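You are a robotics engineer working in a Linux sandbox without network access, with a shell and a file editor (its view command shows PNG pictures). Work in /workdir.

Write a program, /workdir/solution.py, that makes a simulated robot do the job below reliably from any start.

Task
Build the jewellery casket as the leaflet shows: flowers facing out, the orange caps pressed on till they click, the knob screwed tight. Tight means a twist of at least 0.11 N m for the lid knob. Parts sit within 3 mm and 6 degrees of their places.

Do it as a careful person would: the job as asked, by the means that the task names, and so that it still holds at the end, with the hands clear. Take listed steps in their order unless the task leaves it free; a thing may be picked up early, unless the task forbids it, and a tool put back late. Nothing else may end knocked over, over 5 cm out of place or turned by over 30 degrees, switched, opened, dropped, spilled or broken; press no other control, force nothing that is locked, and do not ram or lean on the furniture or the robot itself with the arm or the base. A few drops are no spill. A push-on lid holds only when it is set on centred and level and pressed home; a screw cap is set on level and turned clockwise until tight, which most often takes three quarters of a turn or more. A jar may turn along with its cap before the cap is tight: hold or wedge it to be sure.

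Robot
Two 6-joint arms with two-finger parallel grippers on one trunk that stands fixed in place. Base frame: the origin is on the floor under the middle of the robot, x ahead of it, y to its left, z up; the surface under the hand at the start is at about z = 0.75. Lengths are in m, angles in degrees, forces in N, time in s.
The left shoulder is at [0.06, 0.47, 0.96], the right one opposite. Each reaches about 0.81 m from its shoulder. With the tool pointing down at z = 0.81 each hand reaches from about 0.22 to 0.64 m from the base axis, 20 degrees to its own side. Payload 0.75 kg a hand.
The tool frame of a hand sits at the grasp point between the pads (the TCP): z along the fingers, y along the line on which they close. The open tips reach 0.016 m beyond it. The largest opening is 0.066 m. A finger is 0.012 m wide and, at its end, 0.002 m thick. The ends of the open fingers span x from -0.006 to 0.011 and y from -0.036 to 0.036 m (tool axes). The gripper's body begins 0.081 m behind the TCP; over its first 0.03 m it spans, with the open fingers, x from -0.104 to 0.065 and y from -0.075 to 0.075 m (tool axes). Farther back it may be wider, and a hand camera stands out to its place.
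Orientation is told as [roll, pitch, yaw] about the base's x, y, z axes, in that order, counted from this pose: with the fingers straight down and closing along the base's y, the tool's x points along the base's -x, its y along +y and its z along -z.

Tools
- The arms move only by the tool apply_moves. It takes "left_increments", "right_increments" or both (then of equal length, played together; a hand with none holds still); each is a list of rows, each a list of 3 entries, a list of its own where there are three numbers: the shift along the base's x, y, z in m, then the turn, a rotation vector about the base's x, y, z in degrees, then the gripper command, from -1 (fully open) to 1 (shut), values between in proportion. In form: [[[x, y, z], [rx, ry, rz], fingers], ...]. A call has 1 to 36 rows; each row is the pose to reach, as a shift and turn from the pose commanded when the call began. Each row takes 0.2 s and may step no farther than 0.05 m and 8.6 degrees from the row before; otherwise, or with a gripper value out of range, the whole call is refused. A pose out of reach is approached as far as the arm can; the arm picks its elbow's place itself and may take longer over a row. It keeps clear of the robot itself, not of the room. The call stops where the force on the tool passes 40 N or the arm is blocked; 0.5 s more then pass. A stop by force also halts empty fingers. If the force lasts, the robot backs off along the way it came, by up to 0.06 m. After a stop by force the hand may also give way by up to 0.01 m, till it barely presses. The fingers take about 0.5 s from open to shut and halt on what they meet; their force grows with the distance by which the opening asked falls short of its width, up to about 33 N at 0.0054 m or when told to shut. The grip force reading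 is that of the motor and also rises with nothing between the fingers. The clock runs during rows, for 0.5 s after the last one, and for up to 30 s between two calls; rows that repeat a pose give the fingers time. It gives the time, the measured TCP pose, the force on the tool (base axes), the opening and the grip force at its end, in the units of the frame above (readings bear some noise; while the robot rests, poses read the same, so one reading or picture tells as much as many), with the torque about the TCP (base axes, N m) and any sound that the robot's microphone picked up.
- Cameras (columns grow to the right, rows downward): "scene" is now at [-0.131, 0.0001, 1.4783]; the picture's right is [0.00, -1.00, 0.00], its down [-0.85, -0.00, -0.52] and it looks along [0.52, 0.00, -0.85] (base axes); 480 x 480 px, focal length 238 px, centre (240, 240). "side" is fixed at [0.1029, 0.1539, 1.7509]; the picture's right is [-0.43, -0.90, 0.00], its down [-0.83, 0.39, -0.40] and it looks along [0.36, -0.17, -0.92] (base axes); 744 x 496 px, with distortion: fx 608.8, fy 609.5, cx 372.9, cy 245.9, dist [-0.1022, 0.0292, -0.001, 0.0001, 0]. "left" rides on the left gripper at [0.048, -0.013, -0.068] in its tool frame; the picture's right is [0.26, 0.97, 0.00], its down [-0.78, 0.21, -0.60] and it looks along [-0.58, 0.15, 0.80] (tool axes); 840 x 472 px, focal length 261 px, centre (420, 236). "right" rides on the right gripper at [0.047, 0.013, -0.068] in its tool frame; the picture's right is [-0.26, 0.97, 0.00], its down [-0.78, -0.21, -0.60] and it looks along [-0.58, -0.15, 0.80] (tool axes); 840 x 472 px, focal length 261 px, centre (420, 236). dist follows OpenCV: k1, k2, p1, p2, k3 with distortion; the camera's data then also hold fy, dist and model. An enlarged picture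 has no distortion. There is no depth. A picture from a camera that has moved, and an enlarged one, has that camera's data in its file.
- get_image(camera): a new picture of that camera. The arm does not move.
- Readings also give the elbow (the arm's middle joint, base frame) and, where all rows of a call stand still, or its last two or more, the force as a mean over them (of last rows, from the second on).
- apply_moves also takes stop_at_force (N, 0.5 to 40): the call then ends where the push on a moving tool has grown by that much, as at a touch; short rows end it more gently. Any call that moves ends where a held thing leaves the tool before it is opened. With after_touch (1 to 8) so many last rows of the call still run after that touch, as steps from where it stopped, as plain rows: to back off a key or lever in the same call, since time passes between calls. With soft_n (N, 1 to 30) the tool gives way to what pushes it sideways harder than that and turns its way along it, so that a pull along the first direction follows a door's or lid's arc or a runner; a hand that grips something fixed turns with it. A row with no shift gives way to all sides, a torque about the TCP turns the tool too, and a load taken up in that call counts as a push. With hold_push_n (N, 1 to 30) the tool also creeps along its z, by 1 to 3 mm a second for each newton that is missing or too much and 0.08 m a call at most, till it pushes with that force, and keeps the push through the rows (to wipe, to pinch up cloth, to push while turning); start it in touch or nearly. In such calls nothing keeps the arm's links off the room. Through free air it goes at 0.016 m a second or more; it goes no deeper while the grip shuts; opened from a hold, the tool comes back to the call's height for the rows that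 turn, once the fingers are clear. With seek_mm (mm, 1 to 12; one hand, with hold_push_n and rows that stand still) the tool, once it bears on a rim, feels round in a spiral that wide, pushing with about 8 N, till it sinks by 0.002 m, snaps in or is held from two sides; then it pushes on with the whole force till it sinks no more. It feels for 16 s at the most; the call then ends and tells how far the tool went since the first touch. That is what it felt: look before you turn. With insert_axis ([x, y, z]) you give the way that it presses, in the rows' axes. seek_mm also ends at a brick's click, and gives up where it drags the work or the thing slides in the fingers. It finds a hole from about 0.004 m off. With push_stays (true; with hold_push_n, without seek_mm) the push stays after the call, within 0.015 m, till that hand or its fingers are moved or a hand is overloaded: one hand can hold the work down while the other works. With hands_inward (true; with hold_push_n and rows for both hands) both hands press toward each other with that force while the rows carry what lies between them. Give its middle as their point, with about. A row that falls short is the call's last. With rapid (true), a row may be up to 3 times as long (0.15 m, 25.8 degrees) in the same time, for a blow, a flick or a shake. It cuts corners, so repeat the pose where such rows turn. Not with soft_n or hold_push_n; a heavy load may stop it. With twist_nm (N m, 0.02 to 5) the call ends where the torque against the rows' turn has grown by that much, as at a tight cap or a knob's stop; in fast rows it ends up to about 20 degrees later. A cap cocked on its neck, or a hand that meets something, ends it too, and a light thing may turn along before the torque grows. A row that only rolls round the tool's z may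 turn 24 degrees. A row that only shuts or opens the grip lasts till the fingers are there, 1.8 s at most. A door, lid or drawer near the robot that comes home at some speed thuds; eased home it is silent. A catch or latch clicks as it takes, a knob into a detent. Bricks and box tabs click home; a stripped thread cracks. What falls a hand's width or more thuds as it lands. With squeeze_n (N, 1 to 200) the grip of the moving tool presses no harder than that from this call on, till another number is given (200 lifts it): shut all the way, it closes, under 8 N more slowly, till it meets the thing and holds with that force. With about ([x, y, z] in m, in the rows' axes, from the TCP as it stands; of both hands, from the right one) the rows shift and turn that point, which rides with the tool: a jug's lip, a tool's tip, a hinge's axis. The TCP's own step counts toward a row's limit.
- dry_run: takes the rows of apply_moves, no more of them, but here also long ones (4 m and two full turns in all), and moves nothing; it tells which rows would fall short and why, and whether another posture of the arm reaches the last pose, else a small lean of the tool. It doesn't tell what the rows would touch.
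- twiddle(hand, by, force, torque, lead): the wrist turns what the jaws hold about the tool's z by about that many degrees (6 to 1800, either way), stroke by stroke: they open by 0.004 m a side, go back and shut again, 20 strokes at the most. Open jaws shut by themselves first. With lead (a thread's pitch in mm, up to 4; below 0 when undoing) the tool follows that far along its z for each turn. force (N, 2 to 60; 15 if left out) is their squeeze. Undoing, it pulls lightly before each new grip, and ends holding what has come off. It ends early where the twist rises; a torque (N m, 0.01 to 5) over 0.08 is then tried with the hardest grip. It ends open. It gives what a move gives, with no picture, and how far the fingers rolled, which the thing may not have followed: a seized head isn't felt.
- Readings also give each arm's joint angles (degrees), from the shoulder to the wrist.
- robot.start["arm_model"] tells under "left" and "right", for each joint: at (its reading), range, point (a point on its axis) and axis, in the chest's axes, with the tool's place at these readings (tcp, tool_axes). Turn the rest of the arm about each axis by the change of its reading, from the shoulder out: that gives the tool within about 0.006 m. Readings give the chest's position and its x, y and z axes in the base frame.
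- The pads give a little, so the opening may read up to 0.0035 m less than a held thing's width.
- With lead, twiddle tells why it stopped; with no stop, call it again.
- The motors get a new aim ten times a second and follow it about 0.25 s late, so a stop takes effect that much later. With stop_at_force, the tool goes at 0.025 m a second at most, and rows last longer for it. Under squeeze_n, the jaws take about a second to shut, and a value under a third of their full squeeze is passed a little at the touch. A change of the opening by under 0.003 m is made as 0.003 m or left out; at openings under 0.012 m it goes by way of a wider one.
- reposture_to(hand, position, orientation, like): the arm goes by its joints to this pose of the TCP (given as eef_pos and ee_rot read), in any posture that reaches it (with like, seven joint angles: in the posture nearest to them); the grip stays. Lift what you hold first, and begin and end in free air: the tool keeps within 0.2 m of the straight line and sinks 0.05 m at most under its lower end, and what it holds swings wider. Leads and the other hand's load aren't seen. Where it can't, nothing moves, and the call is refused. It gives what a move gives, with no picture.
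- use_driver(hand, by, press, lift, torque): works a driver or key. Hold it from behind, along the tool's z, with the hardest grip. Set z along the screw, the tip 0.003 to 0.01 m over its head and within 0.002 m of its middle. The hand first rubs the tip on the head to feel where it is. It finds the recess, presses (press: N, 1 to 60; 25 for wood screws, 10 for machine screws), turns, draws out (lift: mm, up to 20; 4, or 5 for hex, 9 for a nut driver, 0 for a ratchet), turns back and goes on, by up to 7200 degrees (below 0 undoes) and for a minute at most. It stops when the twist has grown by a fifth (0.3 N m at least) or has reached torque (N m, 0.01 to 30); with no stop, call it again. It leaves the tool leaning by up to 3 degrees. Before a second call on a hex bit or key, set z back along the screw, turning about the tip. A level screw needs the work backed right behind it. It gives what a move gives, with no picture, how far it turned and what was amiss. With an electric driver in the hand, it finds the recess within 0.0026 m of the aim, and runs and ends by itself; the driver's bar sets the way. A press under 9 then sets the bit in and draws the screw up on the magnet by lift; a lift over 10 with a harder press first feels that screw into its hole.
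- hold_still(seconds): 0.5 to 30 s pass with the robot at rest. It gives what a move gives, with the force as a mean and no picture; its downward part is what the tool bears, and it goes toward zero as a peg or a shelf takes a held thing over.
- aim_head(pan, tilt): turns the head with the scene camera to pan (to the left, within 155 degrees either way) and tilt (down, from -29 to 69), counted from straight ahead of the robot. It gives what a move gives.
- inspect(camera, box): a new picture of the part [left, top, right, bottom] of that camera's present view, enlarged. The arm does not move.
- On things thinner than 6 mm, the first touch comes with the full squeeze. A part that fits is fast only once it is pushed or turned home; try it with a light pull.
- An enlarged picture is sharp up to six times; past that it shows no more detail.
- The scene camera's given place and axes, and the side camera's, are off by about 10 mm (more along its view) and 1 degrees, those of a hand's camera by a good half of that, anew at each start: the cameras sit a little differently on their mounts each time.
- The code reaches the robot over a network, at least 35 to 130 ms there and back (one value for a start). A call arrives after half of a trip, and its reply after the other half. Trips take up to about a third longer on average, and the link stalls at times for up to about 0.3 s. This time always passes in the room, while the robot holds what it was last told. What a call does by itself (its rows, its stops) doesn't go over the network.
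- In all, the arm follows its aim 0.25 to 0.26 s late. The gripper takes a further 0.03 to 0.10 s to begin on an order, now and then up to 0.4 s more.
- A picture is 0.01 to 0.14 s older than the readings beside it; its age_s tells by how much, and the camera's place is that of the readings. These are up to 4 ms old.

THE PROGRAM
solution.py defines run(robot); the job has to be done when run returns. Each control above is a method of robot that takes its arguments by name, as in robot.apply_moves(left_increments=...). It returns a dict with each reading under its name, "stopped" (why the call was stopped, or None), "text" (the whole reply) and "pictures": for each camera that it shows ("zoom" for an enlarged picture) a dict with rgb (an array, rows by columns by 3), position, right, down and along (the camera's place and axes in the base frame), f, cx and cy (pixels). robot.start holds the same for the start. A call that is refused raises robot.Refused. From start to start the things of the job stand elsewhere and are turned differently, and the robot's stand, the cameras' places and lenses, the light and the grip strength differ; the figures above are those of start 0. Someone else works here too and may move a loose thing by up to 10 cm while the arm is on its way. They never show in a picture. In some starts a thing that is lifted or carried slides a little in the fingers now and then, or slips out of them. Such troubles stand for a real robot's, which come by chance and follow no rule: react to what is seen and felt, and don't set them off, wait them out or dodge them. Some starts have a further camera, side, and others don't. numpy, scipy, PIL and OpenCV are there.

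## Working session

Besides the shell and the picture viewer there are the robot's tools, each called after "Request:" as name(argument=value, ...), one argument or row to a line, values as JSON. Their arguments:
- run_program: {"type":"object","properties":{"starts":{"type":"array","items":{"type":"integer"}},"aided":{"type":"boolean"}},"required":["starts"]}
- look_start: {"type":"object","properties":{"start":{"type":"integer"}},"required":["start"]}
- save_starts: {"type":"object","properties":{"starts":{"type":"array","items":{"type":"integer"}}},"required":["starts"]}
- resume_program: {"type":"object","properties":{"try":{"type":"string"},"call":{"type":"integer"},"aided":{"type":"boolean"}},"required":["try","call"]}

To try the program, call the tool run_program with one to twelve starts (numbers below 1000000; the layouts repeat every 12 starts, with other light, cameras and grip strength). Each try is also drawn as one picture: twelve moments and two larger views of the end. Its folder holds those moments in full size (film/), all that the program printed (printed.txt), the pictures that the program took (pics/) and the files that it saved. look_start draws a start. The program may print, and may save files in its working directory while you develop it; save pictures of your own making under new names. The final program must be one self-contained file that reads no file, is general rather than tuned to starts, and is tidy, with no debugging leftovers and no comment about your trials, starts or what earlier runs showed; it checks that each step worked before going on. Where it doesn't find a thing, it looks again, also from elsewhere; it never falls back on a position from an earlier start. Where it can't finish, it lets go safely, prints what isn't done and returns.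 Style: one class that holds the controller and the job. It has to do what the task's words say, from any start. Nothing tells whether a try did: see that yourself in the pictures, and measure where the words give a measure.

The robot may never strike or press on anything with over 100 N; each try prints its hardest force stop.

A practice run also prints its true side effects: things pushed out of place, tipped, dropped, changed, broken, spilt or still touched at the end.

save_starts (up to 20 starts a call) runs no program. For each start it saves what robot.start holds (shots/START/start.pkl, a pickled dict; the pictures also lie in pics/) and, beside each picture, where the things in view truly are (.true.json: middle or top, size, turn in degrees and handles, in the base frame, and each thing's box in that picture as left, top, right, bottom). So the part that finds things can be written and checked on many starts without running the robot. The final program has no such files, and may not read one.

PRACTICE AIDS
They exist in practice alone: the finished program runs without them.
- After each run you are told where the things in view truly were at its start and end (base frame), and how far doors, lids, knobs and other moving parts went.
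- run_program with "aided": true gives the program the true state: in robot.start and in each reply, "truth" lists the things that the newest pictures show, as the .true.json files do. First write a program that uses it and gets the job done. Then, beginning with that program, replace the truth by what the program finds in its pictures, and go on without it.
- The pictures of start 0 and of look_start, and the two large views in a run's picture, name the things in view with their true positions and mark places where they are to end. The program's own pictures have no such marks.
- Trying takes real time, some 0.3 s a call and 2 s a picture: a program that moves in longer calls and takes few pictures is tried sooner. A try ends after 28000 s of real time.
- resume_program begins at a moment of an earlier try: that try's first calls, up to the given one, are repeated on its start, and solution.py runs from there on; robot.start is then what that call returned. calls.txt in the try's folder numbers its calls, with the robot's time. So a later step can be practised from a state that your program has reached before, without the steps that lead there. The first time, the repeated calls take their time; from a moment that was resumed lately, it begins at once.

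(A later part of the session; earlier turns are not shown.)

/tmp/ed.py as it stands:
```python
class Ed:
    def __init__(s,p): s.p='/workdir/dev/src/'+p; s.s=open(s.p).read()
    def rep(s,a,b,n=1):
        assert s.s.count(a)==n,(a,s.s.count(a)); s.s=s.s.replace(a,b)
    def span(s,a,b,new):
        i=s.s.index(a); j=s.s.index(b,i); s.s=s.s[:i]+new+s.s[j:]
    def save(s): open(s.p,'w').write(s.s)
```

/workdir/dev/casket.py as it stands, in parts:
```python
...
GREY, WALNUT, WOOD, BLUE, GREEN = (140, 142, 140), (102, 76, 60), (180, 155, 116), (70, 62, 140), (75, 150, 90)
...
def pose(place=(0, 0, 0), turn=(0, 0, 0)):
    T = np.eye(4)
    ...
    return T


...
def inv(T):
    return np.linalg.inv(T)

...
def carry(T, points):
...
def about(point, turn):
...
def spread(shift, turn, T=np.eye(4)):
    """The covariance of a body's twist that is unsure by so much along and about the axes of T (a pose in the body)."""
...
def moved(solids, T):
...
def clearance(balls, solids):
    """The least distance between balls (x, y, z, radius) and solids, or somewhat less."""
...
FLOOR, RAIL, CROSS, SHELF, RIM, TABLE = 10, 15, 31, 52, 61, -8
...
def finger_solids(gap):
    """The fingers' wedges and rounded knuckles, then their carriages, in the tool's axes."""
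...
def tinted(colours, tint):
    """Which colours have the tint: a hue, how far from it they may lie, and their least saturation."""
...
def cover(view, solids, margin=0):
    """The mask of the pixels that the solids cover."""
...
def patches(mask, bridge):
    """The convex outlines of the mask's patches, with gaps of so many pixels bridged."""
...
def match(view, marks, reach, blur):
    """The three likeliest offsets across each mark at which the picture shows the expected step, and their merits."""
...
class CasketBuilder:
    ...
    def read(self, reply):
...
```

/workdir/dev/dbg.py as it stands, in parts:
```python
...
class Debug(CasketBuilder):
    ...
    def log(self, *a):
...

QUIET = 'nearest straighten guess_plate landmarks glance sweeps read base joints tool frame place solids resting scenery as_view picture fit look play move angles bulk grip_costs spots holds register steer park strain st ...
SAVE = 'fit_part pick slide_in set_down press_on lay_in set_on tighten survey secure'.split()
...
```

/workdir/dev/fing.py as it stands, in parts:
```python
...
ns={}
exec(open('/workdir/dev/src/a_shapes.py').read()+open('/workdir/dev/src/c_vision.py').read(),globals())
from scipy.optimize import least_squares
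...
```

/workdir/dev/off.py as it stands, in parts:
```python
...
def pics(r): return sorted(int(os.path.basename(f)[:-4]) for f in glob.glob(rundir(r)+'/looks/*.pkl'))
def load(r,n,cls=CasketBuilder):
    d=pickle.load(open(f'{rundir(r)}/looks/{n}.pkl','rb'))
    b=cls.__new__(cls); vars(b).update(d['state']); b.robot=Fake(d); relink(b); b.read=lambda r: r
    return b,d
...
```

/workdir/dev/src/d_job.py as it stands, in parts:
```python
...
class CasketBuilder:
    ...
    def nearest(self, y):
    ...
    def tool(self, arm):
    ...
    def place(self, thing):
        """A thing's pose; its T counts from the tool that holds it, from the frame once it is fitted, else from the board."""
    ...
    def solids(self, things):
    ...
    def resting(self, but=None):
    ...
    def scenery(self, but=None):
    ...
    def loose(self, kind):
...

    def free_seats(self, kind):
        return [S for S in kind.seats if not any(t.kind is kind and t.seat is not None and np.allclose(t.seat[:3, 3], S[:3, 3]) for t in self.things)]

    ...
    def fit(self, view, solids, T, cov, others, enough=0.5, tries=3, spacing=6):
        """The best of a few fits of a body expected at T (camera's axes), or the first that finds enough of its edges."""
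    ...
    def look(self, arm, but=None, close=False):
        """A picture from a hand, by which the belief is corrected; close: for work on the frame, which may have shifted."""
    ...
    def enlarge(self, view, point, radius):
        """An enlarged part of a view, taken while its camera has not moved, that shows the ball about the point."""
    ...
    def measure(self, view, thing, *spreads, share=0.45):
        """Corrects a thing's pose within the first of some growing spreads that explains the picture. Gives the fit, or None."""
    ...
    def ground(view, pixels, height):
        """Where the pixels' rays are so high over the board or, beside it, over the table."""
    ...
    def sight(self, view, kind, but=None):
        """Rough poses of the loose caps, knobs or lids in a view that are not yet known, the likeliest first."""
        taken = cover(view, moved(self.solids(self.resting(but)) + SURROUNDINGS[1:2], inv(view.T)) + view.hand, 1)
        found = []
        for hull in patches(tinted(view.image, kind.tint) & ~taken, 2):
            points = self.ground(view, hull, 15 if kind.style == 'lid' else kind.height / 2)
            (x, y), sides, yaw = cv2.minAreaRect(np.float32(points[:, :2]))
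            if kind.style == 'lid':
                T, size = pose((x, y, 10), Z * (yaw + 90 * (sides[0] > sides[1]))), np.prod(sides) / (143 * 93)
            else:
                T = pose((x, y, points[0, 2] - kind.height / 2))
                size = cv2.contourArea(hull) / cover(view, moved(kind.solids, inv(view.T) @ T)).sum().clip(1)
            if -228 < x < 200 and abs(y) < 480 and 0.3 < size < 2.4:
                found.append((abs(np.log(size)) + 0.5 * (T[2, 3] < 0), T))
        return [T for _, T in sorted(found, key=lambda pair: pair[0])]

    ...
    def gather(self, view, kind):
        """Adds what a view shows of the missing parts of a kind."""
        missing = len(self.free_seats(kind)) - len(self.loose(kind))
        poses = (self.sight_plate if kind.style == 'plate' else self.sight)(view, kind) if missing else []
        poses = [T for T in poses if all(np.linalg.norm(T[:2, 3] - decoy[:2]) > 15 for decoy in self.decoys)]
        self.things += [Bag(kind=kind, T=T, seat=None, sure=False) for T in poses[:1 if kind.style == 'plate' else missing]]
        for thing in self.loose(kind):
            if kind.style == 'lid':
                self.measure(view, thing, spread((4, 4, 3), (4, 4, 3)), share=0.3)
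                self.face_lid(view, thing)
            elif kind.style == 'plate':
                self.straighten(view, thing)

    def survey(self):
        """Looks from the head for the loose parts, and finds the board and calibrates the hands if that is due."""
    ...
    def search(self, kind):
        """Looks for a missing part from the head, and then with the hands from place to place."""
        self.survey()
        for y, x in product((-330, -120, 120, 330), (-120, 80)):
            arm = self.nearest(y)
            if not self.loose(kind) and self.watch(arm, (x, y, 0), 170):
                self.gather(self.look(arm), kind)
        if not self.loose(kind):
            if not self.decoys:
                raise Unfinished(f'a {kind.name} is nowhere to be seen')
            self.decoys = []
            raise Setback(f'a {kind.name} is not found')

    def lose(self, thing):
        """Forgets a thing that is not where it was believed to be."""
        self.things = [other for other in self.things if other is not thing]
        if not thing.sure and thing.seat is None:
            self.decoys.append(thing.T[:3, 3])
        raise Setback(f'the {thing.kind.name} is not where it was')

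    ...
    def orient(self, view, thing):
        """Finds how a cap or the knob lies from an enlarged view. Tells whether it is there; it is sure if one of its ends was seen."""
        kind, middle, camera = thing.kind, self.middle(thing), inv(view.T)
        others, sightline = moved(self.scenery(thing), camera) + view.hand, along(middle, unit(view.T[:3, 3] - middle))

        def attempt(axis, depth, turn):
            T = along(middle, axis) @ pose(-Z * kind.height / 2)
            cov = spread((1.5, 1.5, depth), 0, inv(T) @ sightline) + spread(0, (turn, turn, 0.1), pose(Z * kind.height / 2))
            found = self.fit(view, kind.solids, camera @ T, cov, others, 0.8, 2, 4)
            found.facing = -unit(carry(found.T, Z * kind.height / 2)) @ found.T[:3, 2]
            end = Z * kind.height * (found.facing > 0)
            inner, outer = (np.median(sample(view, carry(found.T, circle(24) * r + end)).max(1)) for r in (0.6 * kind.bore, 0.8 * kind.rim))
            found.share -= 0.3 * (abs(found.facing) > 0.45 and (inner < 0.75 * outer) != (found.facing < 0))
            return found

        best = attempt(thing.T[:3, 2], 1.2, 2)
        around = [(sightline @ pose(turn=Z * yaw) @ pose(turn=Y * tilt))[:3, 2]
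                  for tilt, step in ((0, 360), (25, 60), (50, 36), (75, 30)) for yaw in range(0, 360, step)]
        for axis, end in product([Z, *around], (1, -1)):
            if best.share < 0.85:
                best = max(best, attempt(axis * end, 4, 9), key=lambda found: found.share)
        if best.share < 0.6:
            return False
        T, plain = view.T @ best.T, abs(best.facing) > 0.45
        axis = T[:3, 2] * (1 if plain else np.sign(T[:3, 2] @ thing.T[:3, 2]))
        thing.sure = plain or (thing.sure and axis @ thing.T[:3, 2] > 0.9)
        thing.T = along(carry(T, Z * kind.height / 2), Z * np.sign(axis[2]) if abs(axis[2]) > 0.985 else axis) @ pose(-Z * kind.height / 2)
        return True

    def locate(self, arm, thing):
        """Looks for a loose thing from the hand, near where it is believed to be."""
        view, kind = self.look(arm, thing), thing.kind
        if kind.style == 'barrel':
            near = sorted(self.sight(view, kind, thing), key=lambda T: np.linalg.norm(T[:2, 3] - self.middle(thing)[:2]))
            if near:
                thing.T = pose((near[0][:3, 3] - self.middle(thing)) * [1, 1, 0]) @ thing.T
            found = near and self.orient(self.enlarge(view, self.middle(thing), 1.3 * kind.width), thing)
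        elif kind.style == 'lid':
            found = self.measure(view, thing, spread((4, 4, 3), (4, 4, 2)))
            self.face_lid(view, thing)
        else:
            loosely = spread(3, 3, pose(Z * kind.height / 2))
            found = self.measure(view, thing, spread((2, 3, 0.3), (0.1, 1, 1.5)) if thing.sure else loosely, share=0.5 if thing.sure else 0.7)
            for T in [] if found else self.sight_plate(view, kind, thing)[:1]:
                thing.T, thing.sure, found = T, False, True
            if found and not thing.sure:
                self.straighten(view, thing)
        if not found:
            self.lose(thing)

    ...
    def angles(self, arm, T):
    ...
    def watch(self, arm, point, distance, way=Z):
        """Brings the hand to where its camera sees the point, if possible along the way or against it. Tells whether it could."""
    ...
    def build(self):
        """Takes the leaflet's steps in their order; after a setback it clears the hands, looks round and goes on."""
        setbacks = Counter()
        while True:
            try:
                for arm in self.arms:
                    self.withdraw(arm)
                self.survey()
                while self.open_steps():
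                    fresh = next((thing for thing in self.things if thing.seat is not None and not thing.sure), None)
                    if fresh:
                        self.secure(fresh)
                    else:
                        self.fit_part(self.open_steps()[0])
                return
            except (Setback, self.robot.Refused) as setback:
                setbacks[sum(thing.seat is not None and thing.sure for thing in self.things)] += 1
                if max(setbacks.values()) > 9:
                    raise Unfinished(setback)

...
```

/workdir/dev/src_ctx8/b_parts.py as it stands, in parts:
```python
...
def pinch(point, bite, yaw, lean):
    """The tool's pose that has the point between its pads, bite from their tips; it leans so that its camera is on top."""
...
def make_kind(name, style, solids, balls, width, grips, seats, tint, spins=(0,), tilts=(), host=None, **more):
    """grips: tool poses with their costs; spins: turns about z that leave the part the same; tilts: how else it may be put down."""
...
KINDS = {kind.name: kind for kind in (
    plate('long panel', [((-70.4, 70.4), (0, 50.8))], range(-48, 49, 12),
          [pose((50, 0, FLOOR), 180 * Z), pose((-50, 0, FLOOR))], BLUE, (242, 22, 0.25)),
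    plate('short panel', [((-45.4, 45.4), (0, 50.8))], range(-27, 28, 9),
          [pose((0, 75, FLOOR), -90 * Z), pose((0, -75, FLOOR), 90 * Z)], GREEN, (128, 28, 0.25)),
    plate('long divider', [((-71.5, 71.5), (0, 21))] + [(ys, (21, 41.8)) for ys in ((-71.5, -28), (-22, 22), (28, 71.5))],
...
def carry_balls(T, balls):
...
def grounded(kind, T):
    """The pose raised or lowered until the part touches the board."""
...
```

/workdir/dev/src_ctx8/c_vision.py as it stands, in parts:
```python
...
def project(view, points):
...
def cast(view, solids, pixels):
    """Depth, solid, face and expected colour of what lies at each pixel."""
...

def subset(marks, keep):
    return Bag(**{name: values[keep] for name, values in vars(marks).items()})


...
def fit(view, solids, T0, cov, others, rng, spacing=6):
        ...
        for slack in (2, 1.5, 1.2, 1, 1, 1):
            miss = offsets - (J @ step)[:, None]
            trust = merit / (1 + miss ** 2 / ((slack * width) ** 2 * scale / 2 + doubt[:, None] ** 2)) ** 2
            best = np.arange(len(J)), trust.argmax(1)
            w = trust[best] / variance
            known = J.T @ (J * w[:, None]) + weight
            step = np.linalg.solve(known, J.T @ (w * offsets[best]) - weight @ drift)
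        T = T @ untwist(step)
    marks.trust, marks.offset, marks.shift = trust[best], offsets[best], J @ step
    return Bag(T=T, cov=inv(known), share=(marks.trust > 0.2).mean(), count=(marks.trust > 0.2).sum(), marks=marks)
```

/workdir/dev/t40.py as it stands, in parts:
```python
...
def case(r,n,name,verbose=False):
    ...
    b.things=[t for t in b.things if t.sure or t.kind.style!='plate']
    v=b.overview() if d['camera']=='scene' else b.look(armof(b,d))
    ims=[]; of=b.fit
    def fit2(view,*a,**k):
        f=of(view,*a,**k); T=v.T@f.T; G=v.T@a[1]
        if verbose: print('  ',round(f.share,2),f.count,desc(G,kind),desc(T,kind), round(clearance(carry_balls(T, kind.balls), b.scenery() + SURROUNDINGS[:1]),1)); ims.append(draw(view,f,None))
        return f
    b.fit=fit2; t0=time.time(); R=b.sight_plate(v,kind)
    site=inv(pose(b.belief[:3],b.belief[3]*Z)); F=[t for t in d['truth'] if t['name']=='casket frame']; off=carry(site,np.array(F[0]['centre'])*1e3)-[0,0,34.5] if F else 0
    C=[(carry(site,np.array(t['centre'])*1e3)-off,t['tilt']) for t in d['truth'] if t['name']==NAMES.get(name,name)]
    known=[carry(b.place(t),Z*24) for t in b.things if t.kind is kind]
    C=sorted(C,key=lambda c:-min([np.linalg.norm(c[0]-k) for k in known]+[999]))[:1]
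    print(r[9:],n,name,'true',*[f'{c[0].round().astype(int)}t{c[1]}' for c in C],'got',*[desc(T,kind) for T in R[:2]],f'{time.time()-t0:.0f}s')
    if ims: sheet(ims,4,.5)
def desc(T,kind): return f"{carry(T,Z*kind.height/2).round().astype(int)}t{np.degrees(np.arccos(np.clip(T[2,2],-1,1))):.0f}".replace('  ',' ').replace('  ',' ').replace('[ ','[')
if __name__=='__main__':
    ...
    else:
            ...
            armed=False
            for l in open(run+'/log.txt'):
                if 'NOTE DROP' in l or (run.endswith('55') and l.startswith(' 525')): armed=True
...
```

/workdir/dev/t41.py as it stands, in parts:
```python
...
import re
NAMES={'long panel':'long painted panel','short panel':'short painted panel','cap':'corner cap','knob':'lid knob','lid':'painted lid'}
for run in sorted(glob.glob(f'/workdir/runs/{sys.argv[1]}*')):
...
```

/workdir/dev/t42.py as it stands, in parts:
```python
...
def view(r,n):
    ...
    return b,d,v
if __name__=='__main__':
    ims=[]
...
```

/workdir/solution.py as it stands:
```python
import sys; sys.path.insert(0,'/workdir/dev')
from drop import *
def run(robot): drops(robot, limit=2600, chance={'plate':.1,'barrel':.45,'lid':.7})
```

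View /tmp/s.png

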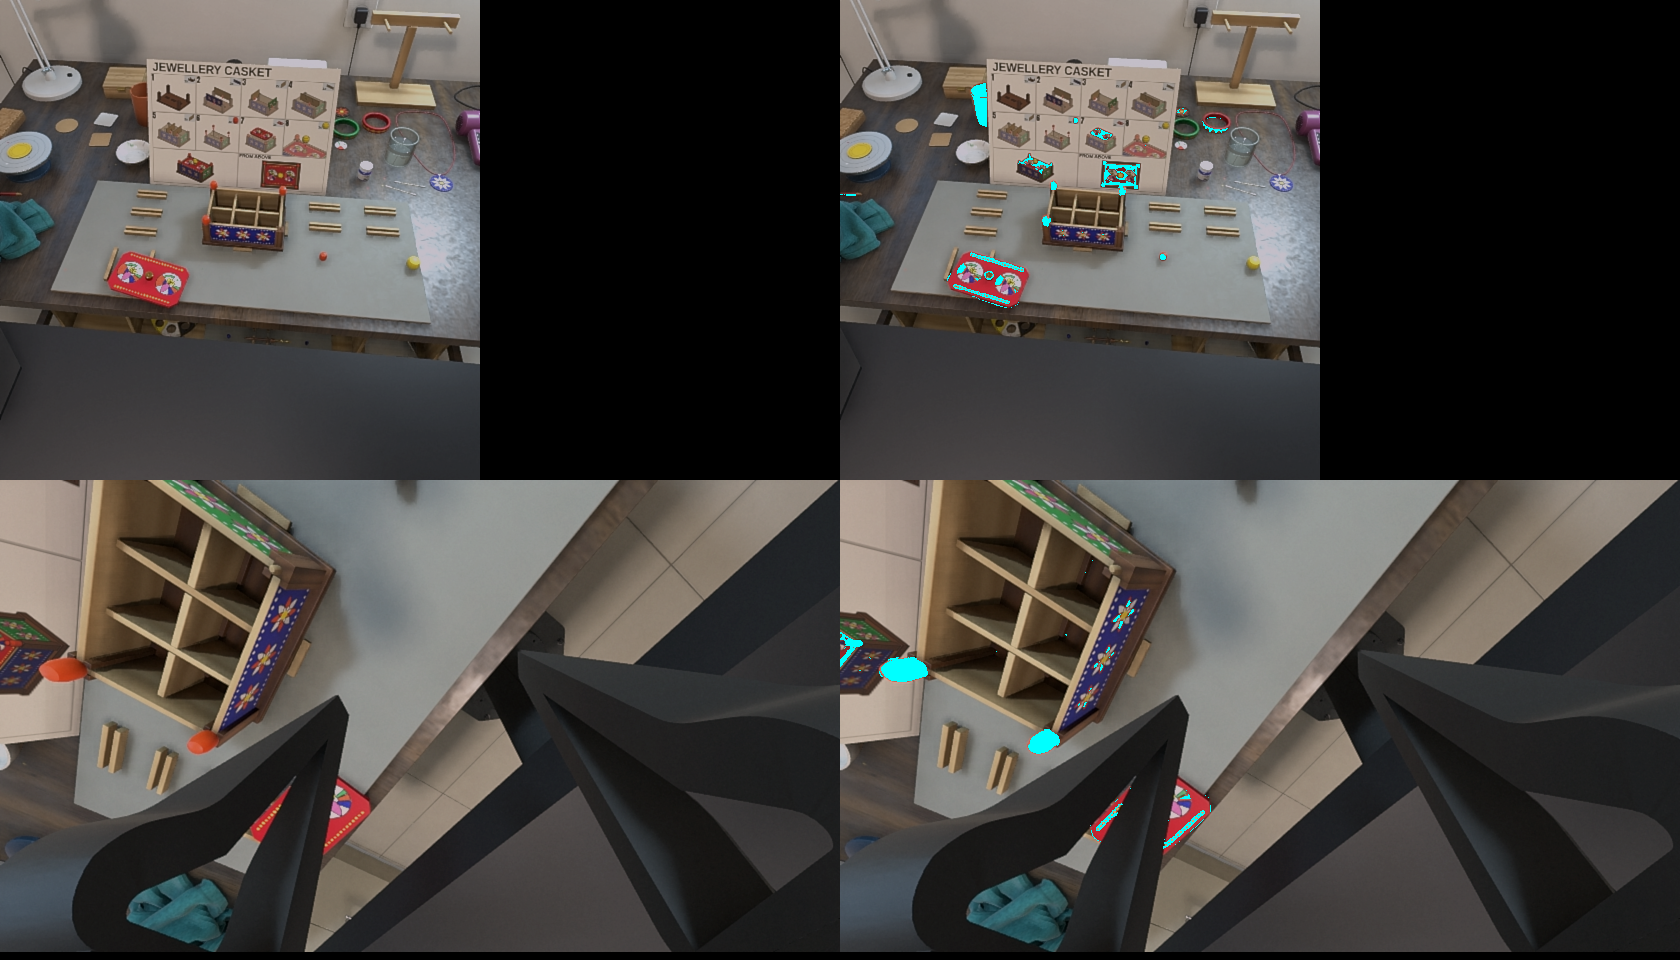

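```bash
cd /workdir/dev; cat > t43.py <<'EOF'
"""size scores of true barrels in logged head surveys"""
from t42 import *
import re
NAMES={'cap':'corner cap','knob':'lid knob','lid':'painted lid'}
def surveys(pat):
    for run in sorted(glob.glob(f'/workdir/runs/{pat}*')):
        for l in open(run+'/log.txt'):
            m=re.match(r'\s*(\d+)\s+[\d.]+\s+< overview',l)
            if m: yield run[14:],int(m.group(1))
def truths(b,d,name):
    site=inv(pose(b.belief[:3],b.belief[3]*Z)); F=[t for t in d['truth'] if t['name']=='casket frame']; off=carry(site,np.array(F[0]['centre'])*1e3)-[0,0,34.5] if F else 0
    C=[carry(site,np.array(t['centre'])*1e3)-off for t in d['truth'] if t['name']==NAMES[name]]
    return [c for c in C if c[2]<50]
if __name__=='__main__':
  for pat in sys.argv[1].split(','):
    last=None
    for r,n in surveys(pat):
        if r==last and len(sys.argv)<3: continue
        last=r; b,d,v=view(r,n); out=[]
        for kind in sorted(KINDS.values(), key=lambda kind: ('lid', 'barrel', 'plate').index(kind.style))[:3]:
            if kind.style!='lid':
                taken = cover(v, moved(b.solids(b.resting()) + SURROUNDINGS[1:2], inv(v.T)), 1); C=truths(b,d,kind.name); got=[]
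                for hull in patches(tinted(v.image, kind.tint) & ~taken, 2):
                    p=b.ground(v,hull,kind.height/2); (x,y),_,_=cv2.minAreaRect(np.float32(p[:,:2])); T=pose((x,y,p[0,2]-kind.height/2))
                    size=cv2.contourArea(hull)/cover(v,moved(kind.solids,inv(v.T)@T)).sum().clip(1)
                    if -228<x<200 and abs(y)<480:
                        true=any(np.hypot(*(c[:2]-[x,y]))<12 for c in C); got.append(f"{size:.2f}{'' if true else '!'}")
                out.append(f"{kind.name}({len(C)}) "+' '.join(got))
            b.gather(v,kind)
        print(r,n,' | '.join(out))
EOF
python3 t43.py 025,026,023 2>&1 | cut -c1-150
```

```text
025_start60 5 cap(4) 0.58! 0.51! 0.67! | knob(1) 0.78!
025_start61 5 cap(4) 0.39! 0.38! 0.66! | knob(1) 0.76!
025_start62 5 cap(4) 0.59 0.52 0.51 0.50 | knob(1) 0.87
025_start63 5 cap(4) 0.58! 0.51! 0.49! 0.45! | knob(1) 0.81!
025_start64 5 cap(4) 0.54! 0.47! 0.46! 0.45! | knob(1) 0.73!
025_start65 5 cap(4) 0.45 0.43 0.47 0.44 | knob(1) 0.77
025_start66 5 cap(4) 0.45! 0.48! 0.44! 0.44! | knob(1) 0.81!
025_start67 5 cap(4) 0.44 0.40 0.39 0.49 | knob(1) 0.80
025_start68 5 cap(4) 0.41! 0.37! 0.31! 0.32! | knob(1) 0.63!
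025_start69 5 cap(4) 0.48! 0.58! 0.48! 0.38! | knob(1) 0.71!
025_start70 5 cap(4) 0.42 0.38 0.37 0.42! | knob(1) 0.82
025_start71 5 cap(4) 0.44 0.44 0.43 0.19 | knob(1) 0.71
026_start72 5 cap(4) 0.48 0.45 0.57 | knob(1) 0.75
026_start74 5 cap(4) 0.43! 0.44! 0.40! 0.37! | knob(1) 0.68!
026_start75 5 cap(4) 0.61! 0.52! 0.52! 0.44! | knob(1) 0.86!
026_start76 5 cap(4) 0.51! 0.45! 0.47! 0.42! | knob(1) 0.74!
026_start77 5 cap(4) 0.53! 0.43! 0.46! 0.45! | knob(1) 0.70!
026_start79 5 cap(4) 0.36! 0.32! 0.40! 0.42! 0.57! 0.12! | knob(1) 0.73!
026_start80 5 cap(4) 0.33! 0.35! 0.31! 0.30! | knob(1) 0.64!
026_start83 5 cap(4) 0.54 0.52 0.58 0.37 | knob(1) 0.76
023_start36 5 cap(4) 0.56! 0.54! 0.57! | knob(1) 0.82!
023_start37 5 cap(4) 0.44! 0.42 0.48 | knob(1) 0.68!
023_start38 5 cap(4) 0.47! 0.46! 0.43! 0.46! | knob(1) 0.68!
023_start39 5 cap(4) 0.61! 0.51! 0.51! 0.49! | knob(1) 0.76!
023_start40 5 cap(4) 0.53 0.51 0.48 0.49 | knob(1) 0.80
023_start41 5 cap(4) 0.43! 0.44! 0.44! 0.48! | knob(1) 0.75!
023_start42 5 cap(4) 0.40 0.44 0.38 0.40 | knob(1) 0.85
023_start43 5 cap(4) 0.47! 0.51! 0.46! 0.49! | knob(1) 0.76!
023_start44 5 cap(4) 0.49! 0.45 0.47 0.45 | knob(1) 0.71
023_start45 5 cap(4) 0.49! 0.50! 0.45! 0.40! | knob(1) 0.76!
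023_start46 5 cap(4) 0.45 0.45 0.42 0.49 | knob(1) 0.77
023_start47 5 cap(4) 0.49! 0.46! 0.50! 0.32! | knob(1) 0.78!
```

```bash
cd /workdir/runs/026_start76; awk '$1>=533 && $1<=626' log.txt | grep -v "play\|CHECK\|look \|withdraw\|< watch" | sed 's/  */ /g' | cut -c1-130 | awk '$1>=560' | head -40; cd ../026_start77;  awk '$1>=722 && $1<=734' log.txt | grep -v "CHECK\|look \|withdraw\|< watch" | sed 's/  */ /g' | cut -c1-130 | tail -12
```

```text
 561 807.6 > press right [ 1.69 0.03 21.78] range(8, 35, 4)
 565 813.3 SOUND snap
 566 814.7 > release right T[ 50. -75. 61. -0. 0. 180.]
 568 817.7 > secure cap
 570 818.8 fit1 share 0.76 n 628 d [ 0.1 -1. -0.65 -0.15 0.01 0. ] sd [0.1 0.09 0.18 0.05 0.07 0.04]
 570 818.8 fit2 share 0.52 n 110 d [ 0.08 -0.2 -0.02 -0.01 0. -0.02] sd [0.1 0.11 0.16 0.05 0.07 0.06]
 570 818.8 > misfit view cap
 571 818.8 fit1 share 0.87 n 196 d [-0.23 -0.21 1.11 -0.02 -0.3 -0. ] sd [0.18 0.14 0.7 0.5 0.58 0.4 ]
 571 818.8 < misfit [0.23 0.21 1.11 0.02 0.3 0. ]
 571 818.8 > fit_part cap
 571 818.8 > search cap
 571 818.8 > survey
 572 825.6 > overview
 575 826.7 fit1 share 0.80 n 894 d [20.16 -8.29 6.35 -0.03 -0.74 0.84] sd [0.39 0.15 0.47 0.14 0.1 0.1 ]
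 575 826.7 < overview view
 575 826.7 fit2 share 0.84 n 114 d [ 2.22 -0.31 -1.02 -5.09 0.1 -2.47] sd [1.51 0.86 2.05 0.58 0.57 0.61]
 575 826.7 > watch right [-120,-330,0] 170
 578 832.0 fit1 share 0.93 n 174 d [ 2.65 -2.12 -1.72 -0.35 -0.48 0.12] sd [0.18 0.17 0.31 0.07 0.09 0.05]
 578 832.0 > watch right [80,-330,0] 170
 581 837.1 fit1 share 0.89 n 353 d [ 0.11 1.49 0.05 0.17 -0.01 -0.04] sd [0.12 0.22 0.24 0.08 0.09 0.03]
 581 837.1 > lose cap
 581 837.1 SETBACK Setback the cap is not where it was
 581 837.1 > survey
 582 844.1 > overview
 585 845.2 fit1 share 0.81 n 911 d [20.46 -8.23 5.99 0.04 -0.75 0.88] sd [0.39 0.15 0.47 0.13 0.1 0.1 ]
 585 845.2 < overview view
 585 845.2 fit2 share 0.84 n 114 d [ 2.61 -0.2 -0.99 -5.11 0.16 -3.38] sd [1.51 0.86 2.05 0.58 0.58 0.6 ]
 585 845.2 > fit_part cap
 585 845.2 > search cap
 585 845.2 > survey
 585 845.2 > overview
 588 846.7 fit1 share 0.80 n 893 d [20.65 -8.23 5.74 0.06 -0.73 0.9 ] sd [0.39 0.15 0.47 0.14 0.1 0.1 ]
 588 846.7 < overview view
 588 846.7 fit2 share 0.85 n 116 d [ 2.27 -0.31 -0.97 -5.09 0.14 -2.77] sd [1.5 0.86 2.05 0.58 0.58 0.6 ]
 588 846.7 > watch right [-120,-330,0] 170
 591 852.1 fit1 share 0.95 n 180 d [-0.23 -1.06 -0.53 -0.14 -0.06 0.12] sd [0.16 0.17 0.27 0.07 0.1 0.05]
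 591 852.1 > watch right [80,-330,0] 170
 594 857.1 fit1 share 0.89 n 344 d [ 0.32 1.78 0.61 0.22 0. -0.1 ] sd [0.13 0.22 0.26 0.09 0.1 0.03]
 594 857.1 > watch right [-120,-120,0] 170
 597 862.1 fit1 share 0.90 n 930 d [-0.93 0.1 2.07 0.19 0.07 0.07] sd [0.1 0.08 0.15 0.03 0.07 0.03]
 730 1024.3 > misfit view lid
 730 1024.3 fit3 share 0.92 n 229 d [ 0.26 -0.23 0.98 -0.27 -0.06 0.11] sd [0.07 0.08 0.14 0.15 0.23 0.14]
 730 1024.3 < misfit [0.26 0.23 0.98 0.27 0.06 0.11]
 730 1024.3 > fit_part knob
 730 1024.3 > pick {thing=knob arm=left grip=T[ -0.81 1.39 23.78 81.04 140.36 -14.29] to=T[-0.21 -0.29 69. -0. 0. -0.09] drop=0 co
 731 1028.3 play 15 at [ -89.21 -187.36 70.27] miss [ 0.59 -2.8 1.49] [-0.34 -0.3 -0.01] dq [-0.11 0.26 -0.7 0.18 0. -0.17] F [-4.
 731 1028.3 > locate left knob
 733 1029.4 fit1 share 0.90 n 360 d [ 0.81 -0.15 0.24 0.1 -0.21 -0.11] sd [0.32 0.09 0.23 0.05 0.09 0.05]
 733 1029.4 > lose knob
 733 1029.4 SETBACK Setback the knob is not where it was
 734 1031.2 play 5 at [ -89.28 -187.79 116.97] miss [ 0.13 -0.42 1.21] [ 0.02 -0.02 0. ] dq [-0.02 0.07 -0.37 0.03 0.32 -0.02] F [
 734 1031.2 > survey
```

```bash
cd /workdir/dev; cat > /tmp/e3.py <<'EOF'
import sys; sys.path.insert(0,'/workdir/dev')
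from ed import Ed
e=Ed('d_job.py')
e.rep("""                size = cv2.contourArea(hull) / cover(view, moved(kind.solids, inv(view.T) @ T)).sum().clip(1)
""","""                whole = cv2.convexHull(np.float32(project(view, carry(inv(view.T) @ T, kind.corners))))
                size = (cv2.contourArea(hull) + cv2.arcLength(hull, True) / 2) / max(cv2.contourArea(whole), 1)
""")
e.rep("""        poses = [T for T in poses if all(np.linalg.norm(T[:2, 3] - decoy[:2]) > 15 for decoy in self.decoys)]
        self.things += [Bag(kind=kind, T=T, seat=None, sure=False) for T in poses[:1 if kind.style == 'plate' else missing]]
""","""        things = [Bag(kind=kind, T=T, seat=None, sure=False) for T in poses if all(np.linalg.norm(T[:2, 3] - xy) > 15 for xy in self.decoys)]
        if kind.style == 'barrel' and view.camera != 'scene':
            things = [thing for thing in things[:3] if self.orient(view, thing)]
        self.things += things[:1 if kind.style == 'plate' else missing]
""")
e.rep("self.decoys.append(thing.T[:3, 3])","self.decoys.append(thing.T[:2, 3])")
e.rep('''        """Finds how a cap or the knob lies from an enlarged view. Tells whether it is there; it is sure if one of its ends was seen."""
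        kind, middle, camera = thing.kind, self.middle(thing), inv(view.T)
''','''        """Finds how a cap or the knob lies from a hand's view. Tells whether it is there; it is sure if one of its ends was seen."""
        kind, middle, camera = thing.kind, self.middle(thing), inv(view.T)
        view = self.enlarge(view, middle, 1.3 * kind.width)
''')
e.rep("found = near and self.orient(self.enlarge(view, self.middle(thing), 1.3 * kind.width), thing)","found = near and self.orient(view, thing)")
e.rep('''        """Looks for a missing part from the head, and then with the hands from place to place."""
        self.survey()
        for y, x in product((-330, -120, 120, 330), (-120, 80)):
            arm = self.nearest(y)
            if not self.loose(kind) and self.watch(arm, (x, y, 0), 170):
                self.gather(self.look(arm), kind)
''','''        """Looks for a missing part from the head, and then with the hands until they have seen the board and all round it."""
        self.survey()
        unseen = np.array([(x, y, 10 + RIM * (abs(x) < 65 and abs(y) < 90)) for y in range(-440, 441, 40) for x in range(-200, 161, 40)
                           if x < 100 or not -165 < y < 225])
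        while len(unseen) and not self.loose(kind):
            crowds = (np.linalg.norm(unseen[:, None] - unseen, axis=2) < 90).sum(1)
            point = unseen[np.argmax(crowds - unseen[:, 1] / 30)]
            arm, shown = self.nearest(point[1]), np.linalg.norm(unseen - point, axis=1) < 45
            if self.watch(arm, point, 150):
                view = self.look(arm)
                self.gather(view, kind)
                shown |= in_view(view, carry(inv(view.T), unseen), moved(self.scenery(), inv(view.T)) + view.hand)
            unseen = unseen[~shown]
''')
e.save()
e=Ed('c_vision.py')
e.rep('''def subset(marks, keep):''','''def in_view(view, points, solids):
    """Which points lie well inside the picture, near enough to be made out and not behind the solids."""
    uv, depth = project(view, points), points[:, 2]
    return ((uv > 20) & (uv < view.size - 20)).all(1) & (depth > 20) & (depth < np.minimum(cast(view, solids, uv)[0], 330))


def subset(marks, keep):''')
e.save()
EOF
python3 /tmp/e3.py; python3 build.py; sed -i 's#size=cv2.contourArea(hull)/cover(v,moved(kind.solids,inv(v.T)@T)).sum().clip(1)#size=(cv2.contourArea(hull)+cv2.arcLength(hull,True)/2)/cv2.contourArea(cv2.convexHull(np.float32(project(v,carry(inv(v.T)@T,kind.corners)))))#' t43.py
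sed -i "s/relink(b); b.read=lambda r: r/relink(b); b.read=lambda r: r; b.decoys=[x[:2] for x in getattr(b,'decoys',[])]/" off.py
python3 t43.py 025,026 2>&1 | tr -d '!' | cut -c1-150
```

```text
025_start60 5 cap(4) 0.89 0.83 1.07 | knob(1) 1.05
025_start61 5 cap(4) 0.64 0.65 1.10 | knob(1) 0.99
025_start62 5 cap(4) 0.94 0.86 0.84 0.87 | knob(1) 1.23
025_start63 5 cap(4) 0.92 0.81 0.84 0.73 | knob(1) 1.09
025_start64 5 cap(4) 0.85 0.80 0.75 0.79 | knob(1) 0.99
025_start65 5 cap(4) 0.71 0.72 0.79 0.72 | knob(1) 1.03
025_start66 5 cap(4) 0.72 0.75 0.70 0.76 | knob(1) 1.07
025_start67 5 cap(4) 0.73 0.67 0.66 0.81 | knob(1) 1.04
025_start68 5 cap(4) 0.66 0.63 0.56 0.57 | knob(1) 0.86
025_start69 5 cap(4) 0.77 0.89 0.76 0.71 | knob(1) 0.96
025_start70 5 cap(4) 0.66 0.65 0.64 0.74 | knob(1) 1.04
025_start71 5 cap(4) 0.75 0.77 0.72 0.36 | knob(1) 0.93
026_start72 5 cap(4) 0.77 0.74 0.94 | knob(1) 1.00
026_start74 5 cap(4) 0.72 0.73 0.67 0.66 | knob(1) 0.94
026_start75 5 cap(4) 0.92 0.80 0.85 0.74 | knob(1) 1.12
026_start76 5 cap(4) 0.83 0.77 0.75 0.75 | knob(1) 0.99
026_start77 5 cap(4) 0.84 0.77 0.76 0.73 | knob(1) 0.98
026_start79 5 cap(4) 0.62 0.58 0.66 0.73 1.06 0.28 | knob(1) 0.98
026_start80 5 cap(4) 0.57 0.60 0.57 0.56 | knob(1) 0.86
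026_start83 5 cap(4) 0.85 0.84 0.95 0.63 | knob(1) 1.00
```

```bash
cd /workdir/dev; cat > t44.py <<'EOF'
"""views needed by the hand search"""
from off import *
for r,n in (('026_start76',575),('026_start72',930),('026_start75',599),('025_start69',182)):
    n=min(pics(r),key=lambda k:abs(k-n)); b,d=load(r,n); log=[]
    b.survey=lambda:None; b.gather=lambda v,k:None; b.loose=lambda k:[]
    def visit(arm,T,o=None): arm.q=b.angles(arm,T)-b.belief[arm.slots]; arm.gap=66
    b.visit=visit; w=b.watch
    def watch(arm,p,dist): ok=w(arm,p,dist); log.append(f"{arm.name[0]}{p[0]},{p[1]}"+'!'*(not ok)); return ok
    b.watch=watch
    b.look=lambda arm: Bag(f=261,c=np.array([420,236]),size=np.array([840,472]),up=Z,T=b.tool(arm)@arm.mount,hand=moved(finger_solids(66),inv(arm.mount)))
    t0=time.time()
    try: b.search(KINDS['cap'])
    except (Setback,Unfinished): pass
    print(r,b.belief[:2].round(),len(log),sum('!' in l for l in log),f'{time.time()-t0:.0f}s',' '.join(log))
EOF
python3 t44.py; python3 t42.py 026_start80 cap 683 | cut -c1-200; python3 t42.py 026_start76 cap 581,594,597 0.7; grep -n "watch [lr]" ../runs/026_start76/log.txt | awk '$2>588 && $2<613' | cut -c1-70
```

```text
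026_start76 [436.  -1.] 15 0 0s r-120,-360 r0,-120 r-200,-440 r160,-440 r160,-360 l0,200 r160,-280 l-160,200 r160,-200 l-160,280 l-120,240 l-120,320 l-200,320 l-80,280 l-200,440
026_start72 [538.  51.] 10 0 0s r-120,-360 r0,-120 r-200,-440 l-120,80 l80,320 r-80,-240 l80,40 l0,0 l-200,320 l160,280
026_start75 [433. 199.] 10 0 0s r-120,-360 r120,-360 l-120,160 r-200,-200 l80,280 l-200,-40 l-200,160 l-160,120 l-160,200 l-200,240
025_start69 [536.  -4.] 12 0 0s r-120,-360 r0,-120 r-200,-440 r80,-320 l-160,80 l80,320 l-120,280 l-40,160 l-160,320 l-40,240 l-200,280 l-80,320
683 scene decoys [] sight [array([-143.,  241.,   -0.]), array([-153.,  181.,   -0.]), array([-164.,  158.,   -0.]), array([ -74., -169.,   -0.])]
581 right decoys [] sight [array([84., 79.,  0.])]
594 right decoys [array([84., 79.])] sight [array([84., 78.,  0.])]
597 right decoys [array([84., 79.])] sight []
1239: 591  852.1      > watch right [80,-330,0] 170
1244: 594  857.1      > watch right [-120,-120,0] 170
1249: 597  862.1      > watch right [80,-120,0] 170
1254: 600  870.4      > watch left [-120,120,0] 170
1260: 604  882.8      > watch left [80,120,0] 170
1265: 607  891.0      > watch left [-120,330,0] 170
1270: 610  898.6      > watch left [80,330,0] 170
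```

```bash
cd /workdir/dev; python3 -m pyflakes casket.py 2>&1 | head; awk '{n=length($0); if(n>140)c++; if(n>150)d++; if(n>m)m=n} END{print c,d,m,NR}' casket.py; awk 'length($0)>146{print NR": "length($0)}' casket.py | tr '\n' ' '; python3 - <<'EOF'
import ast,re
src=open('casket.py').read(); t=ast.parse(src)
names=[n.name for n in ast.walk(t) if isinstance(n,ast.FunctionDef)]+[x.id for n in t.body if isinstance(n,ast.Assign) for tg in n.targets for x in ast.walk(tg) if isinstance(x,ast.Name)]
print([n for n in names if len(re.findall(r'\b'+n+r'\b',src))<2])
for f in ast.walk(t):
    if isinstance(f,ast.FunctionDef):
        loads={n.id for n in ast.walk(f) if isinstance(n,ast.Name) and isinstance(n.ctx,ast.Load)}
        stores={n.id for n in ast.walk(f) if isinstance(n,ast.Name) and isinstance(n.ctx,ast.Store)}|{a.arg for a in f.args.args}
        u=stores-loads-{'_','self'}
        if u: print(f.name,u)
attrs=set(re.findall(r'\.(\w+)\b',src)); print([k for k in set(re.findall(r'[(, ](\w+)=',src)) if k not in attrs and len(re.findall(r'\b'+k+r'\b',src))<2])
print([a for a in set(re.findall(r'\w\.(\w+)',src)) if len(re.findall(r'\.'+a+r'\b',src))==1 and re.search(r'\.'+a+r'(, [\w., ]+)? = ',src)])
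EOF
```

```text
python3.13: No module named pyflakes
15 2 153 1687
168: 149 177: 153 180: 148 300: 150 305: 147 666: 150 931: 151 1205: 147 ['__init__']
['ksize', 'aweights', 'orientation', 'pan', 'seconds', 'return_counts']
['shift', 'offset']
```

```bash
cd /workdir/dev; awk 'length($0)>140{print FILENAME":"FNR": "$0}' src/*.py | sed 's#src/##'
```

```text
b_parts.py:34:                corners=corners, half=corners[:, 1].max(), height=corners[:, 2].max(), costs=np.tile([cost for _, cost in grips], len(spins)),
b_parts.py:35:                grips=np.array([pose(turn=Z * spin) @ G for spin in spins for G, _ in grips]), classes=np.tile(range(len(grips)), len(spins)), **more)
b_parts.py:44:     grips += [(pose((0, y, height / 2), Y * side) @ pinch(Z * (4.9 * np.sin(np.radians(abs(lean))) - 3), 0, yaw, lean), (lean / 45) ** 2 + (y / 30) ** 2)
b_parts.py:47:     return make_kind(name, 'plate', solids, balls, 5, grips, seats, tint, tilts=[90 * X, -90 * X, 90 * Y, -90 * Y], host=host, painted=face != WOOD)
b_parts.py:167:     balls += [(x, y, -90, 15) for x in (-8, 16) for y in range(-65, 66, 26)] + [(x, y, z, 19) for x, z in ((-97, -108), (-75, -117)) for y in (-9, 9)]
b_parts.py:172:             balls += [(x, side * (gap / 2 + 0.1 * back + r), 16.5 - back, r) for x in np.linspace(r - 1.7 - 0.37 * back, 8.1 + 0.28 * back - r, 3)]
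d_job.py:81:         return [S for S in kind.seats if not any(t.kind is kind and t.seat is not None and np.allclose(t.seat[:3, 3], S[:3, 3]) for t in self.things)]
d_job.py:305:             turns, places = Rotation.from_euler('xyz', tries[:, 2:], degrees=True).as_matrix().transpose(0, 2, 1), tries[:, None, :3] * [1, 1, 0]
d_job.py:346:                 found = self.fit(zoom, kind.solids, camera @ guess @ about(middle, turn * (Z if kind.painted else X)), cov, others[1:], 0.8, spacing=4)
d_job.py:359:         things = [Bag(kind=kind, T=T, seat=None, sure=False) for T in poses if all(np.linalg.norm(T[:2, 3] - xy) > 15 for xy in self.decoys)]
d_job.py:479:             found = self.measure(view, thing, spread((2, 3, 0.3), (0.1, 1, 1.5)) if thing.sure else loosely, share=0.5 if thing.sure else 0.7)
d_job.py:592:         return next((k for k in np.argsort(costs) if np.isfinite(costs[k]) and clearance(carry_balls(tools[k], balls), solids) > room), None)
d_job.py:596:         tools = np.array([pinch(point, 0, yaw, lean) @ pose((-15, 0, 16 - distance)) for yaw in range(0, 360, 20) for lean in range(-30, 61, 10)])
d_job.py:620:         turned = [grounded(kind, pose(turn=Z * yaw) @ pose(turn=tilt) @ pose(-Z * kind.height / 2)) for tilt in tilts for yaw in range(0, 360, 30)]
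d_job.py:1069:         return [kind for kind in KINDS.values() if sum(t.kind is kind and t.seat is not None and t.sure for t in self.things) < len(kind.seats)]
```

```bash
cd /workdir/dev; cat > /tmp/e4.py <<'EOF'
import sys; sys.path.insert(0,'/workdir/dev')
from ed import Ed
e=Ed('b_parts.py')
e.rep("""corners=corners, half=corners[:, 1].max(), height=corners[:, 2].max(), costs=np.tile([cost for _, cost in grips], len(spins)),
               grips=np.array([pose(turn=Z * spin) @ G for spin in spins for G, _ in grips]), classes=np.tile(range(len(grips)), len(spins)), **more)""",
"""corners=corners, half=corners[:, 1].max(), height=corners[:, 2].max(),
               grips=np.array([pose(turn=Z * spin) @ G for spin in spins for G, _ in grips]),
               costs=np.tile([cost for _, cost in grips], len(spins)), classes=np.tile(range(len(grips)), len(spins)), **more)""")
e.rep("""0, yaw, lean), (lean / 45) ** 2 + (y / 30) ** 2)
              for side,""","""0, yaw, lean),
               (lean / 45) ** 2 + (y / 30) ** 2) for side,""")
e.rep("""    return make_kind(name, 'plate', solids, balls, 5, grips, seats, tint, tilts=[90 * X, -90 * X, 90 * Y, -90 * Y], host=host, painted=face != WOOD)""",
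"""    tilts = [90 * X, -90 * X, 90 * Y, -90 * Y]
    return make_kind(name, 'plate', solids, balls, 5, grips, seats, tint, tilts=tilts, host=host, painted=face != WOOD)""")
e.rep("for y in range(-65, 66, 26)] + [(x, y, z, 19)","for y in range(-65, 66, 26)]\n    balls += [(x, y, z, 19)")
e.rep("""            balls += [(x, side * (gap / 2 + 0.1 * back + r), 16.5 - back, r) for x in np.linspace(r - 1.7 - 0.37 * back, 8.1 + 0.28 * back - r, 3)]""",
"""            across = np.linspace(r - 1.7 - 0.37 * back, 8.1 + 0.28 * back - r, 3)
            balls += [(x, side * (gap / 2 + 0.1 * back + r), 16.5 - back, r) for x in across]""")
e.save()
e=Ed('c_vision.py')
e.rep("""    marks.trust, marks.offset, marks.shift = trust[best], offsets[best], J @ step
    return Bag(T=T, cov=inv(known), share=(marks.trust > 0.2).mean(), count=(marks.trust > 0.2).sum(), marks=marks)""",
"""    marks.trust = trust[best]
    return Bag(T=T, cov=inv(known), share=(marks.trust > 0.2).mean(), count=(marks.trust > 0.2).sum(), marks=marks)""")
e.save()
e=Ed('d_job.py')
e.rep("""        return [S for S in kind.seats if not any(t.kind is kind and t.seat is not None and np.allclose(t.seat[:3, 3], S[:3, 3]) for t in self.things)]""",
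"""        taken = [thing.seat[:3, 3] for thing in self.things if thing.kind is kind and thing.seat is not None]
        return [seat for seat in kind.seats if not any(np.allclose(seat[:3, 3], place) for place in taken)]""")
e.rep("""            turns, places = Rotation.from_euler('xyz', tries[:, 2:], degrees=True).as_matrix().transpose(0, 2, 1), tries[:, None, :3] * [1, 1, 0]
            points = sheet @ turns
""","""            turns = Rotation.from_euler('xyz', tries[:, 2:], degrees=True).as_matrix().transpose(0, 2, 1)
            points, places = sheet @ turns, tries[:, None, :3] * [1, 1, 0]
""")
e.rep("""                found = self.fit(zoom, kind.solids, camera @ guess @ about(middle, turn * (Z if kind.painted else X)), cov, others[1:], 0.8, spacing=4)
""","""                flipped = guess @ about(middle, turn * (Z if kind.painted else X))
                found = self.fit(zoom, kind.solids, camera @ flipped, cov, others[1:], 0.8, spacing=4)
""")
e.rep("""        things = [Bag(kind=kind, T=T, seat=None, sure=False) for T in poses if all(np.linalg.norm(T[:2, 3] - xy) > 15 for xy in self.decoys)]
""","""        poses = [T for T in poses if all(np.linalg.norm(T[:2, 3] - decoy) > 15 for decoy in self.decoys)]
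        things = [Bag(kind=kind, T=T, seat=None, sure=False) for T in poses]
""")
e.rep("""            loosely = spread(3, 3, pose(Z * kind.height / 2))
            found = self.measure(view, thing, spread((2, 3, 0.3), (0.1, 1, 1.5)) if thing.sure else loosely, share=0.5 if thing.sure else 0.7)
""","""            cov = spread((2, 3, 0.3), (0.1, 1, 1.5)) if thing.sure else spread(3, 3, pose(Z * kind.height / 2))
            found = self.measure(view, thing, cov, share=0.5 if thing.sure else 0.7)
""")
e.rep("""        return next((k for k in np.argsort(costs) if np.isfinite(costs[k]) and clearance(carry_balls(tools[k], balls), solids) > room), None)""",
"""        able = [k for k in np.argsort(costs) if np.isfinite(costs[k])]
        return next((k for k in able if clearance(carry_balls(tools[k], balls), solids) > room), None)""")
e.rep("""        tools = np.array([pinch(point, 0, yaw, lean) @ pose((-15, 0, 16 - distance)) for yaw in range(0, 360, 20) for lean in range(-30, 61, 10)])""",
"""        tools = np.array([pinch(point, 0, *way) for way in product(range(0, 360, 20), range(-30, 61, 10))]) @ pose((-15, 0, 16 - distance))""")
e.rep("""        turned = [grounded(kind, pose(turn=Z * yaw) @ pose(turn=tilt) @ pose(-Z * kind.height / 2)) for tilt in tilts for yaw in range(0, 360, 30)]
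        poses = [pose((x, y, 0)) @ T for x in (-165, -135, -105) for y in range(-270, 151, 35) for T in turned]""",
"""        stands = [grounded(kind, pose(turn=tilt) @ pose(-Z * kind.height / 2)) for tilt in tilts]
        places = product((-165, -135, -105), range(-270, 151, 35), stands, range(0, 360, 30))
        poses = [pose((x, y, 0), Z * yaw) @ T for x, y, T, yaw in places]""")
e.rep("""        return [kind for kind in KINDS.values() if sum(t.kind is kind and t.seat is not None and t.sure for t in self.things) < len(kind.seats)]""",
"""        return [kind for kind in KINDS.values() if sum(thing.kind is kind for thing in self.home()) < len(kind.seats)]""")
e.rep("""setbacks[sum(thing.seat is not None and thing.sure for thing in self.things)] += 1""","""setbacks[len(self.home())] += 1""")
e.rep("""    def free_seats(self, kind):""","""    def home(self):
        return [thing for thing in self.things if thing.seat is not None and thing.sure]

    def free_seats(self, kind):""")
e.save()
EOF
python3 /tmp/e4.py; python3 build.py; sed -i "s/^QUIET = 'nearest /QUIET = 'home nearest /" dbg.py; awk 'length($0)>140{print FILENAME":"FNR": "length($0)}' src/*.py; grep -n "pinch(point, 0, \*way)" src/d_job.py; python3 t44.py | cut -c1-120; python3 t9.py 4,2 | cut -c1-220
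```

```text
603:        tools = np.array([pinch(point, 0, *way) for way in product(range(0, 360, 20), range(-30, 61, 10))]) @ pose((-15, 0, 16 - distance))
026_start76 [436.  -1.] 15 0 0s r-120,-360 r0,-120 r-200,-440 r160,-440 r160,-360 l0,200 r160,-280 l-160,200 r160,-200 l
026_start72 [538.  51.] 10 0 0s r-120,-360 r0,-120 r-200,-440 l-120,80 l80,320 r-80,-240 l80,40 l0,0 l-200,320 l160,280
026_start75 [433. 199.] 10 0 0s r-120,-360 r120,-360 l-120,160 r-200,-200 l80,280 l-200,-40 l-200,160 l-160,120 l-160,20
025_start69 [536.  -4.] 12 0 0s r-120,-360 r0,-120 r-200,-440 r80,-320 l-160,80 l80,320 l-120,280 l-40,160 l-160,320 l-4
4 [436.   0.] Lpan:l-20 Lpan:l-5 Span:r0(3)> Span:l-5 Span:r0 Ldiv:l-10 Sdiv:r-15 Sdiv:r-10 cap:r-10 cap:l30 cap:r30 cap:r0 lid:l25 knob:r20 9s
2 [486. 100.] Lpan:l-15 Lpan:l0 Span:r-15(5)> Span:l-25 Span:r-30(6)> Span:l-0 Ldiv:l15 Sdiv:r0(4)> Sdiv:l-10 Sdiv:r-10(4)> Sdiv:l-5 cap:l-30 cap:l30 cap:l30 cap:r20 lid:l15 knob:r-50/40(19)> knob:l-60/30 20s
```

```bash
cd /workdir; cp dev/casket.py solution.py; rm -rf dev/src_v1; cp -r dev/src dev/src_v1; python3 -c "import solution; print('ok')"; rm -rf __pycache__
```

```text
ok
```

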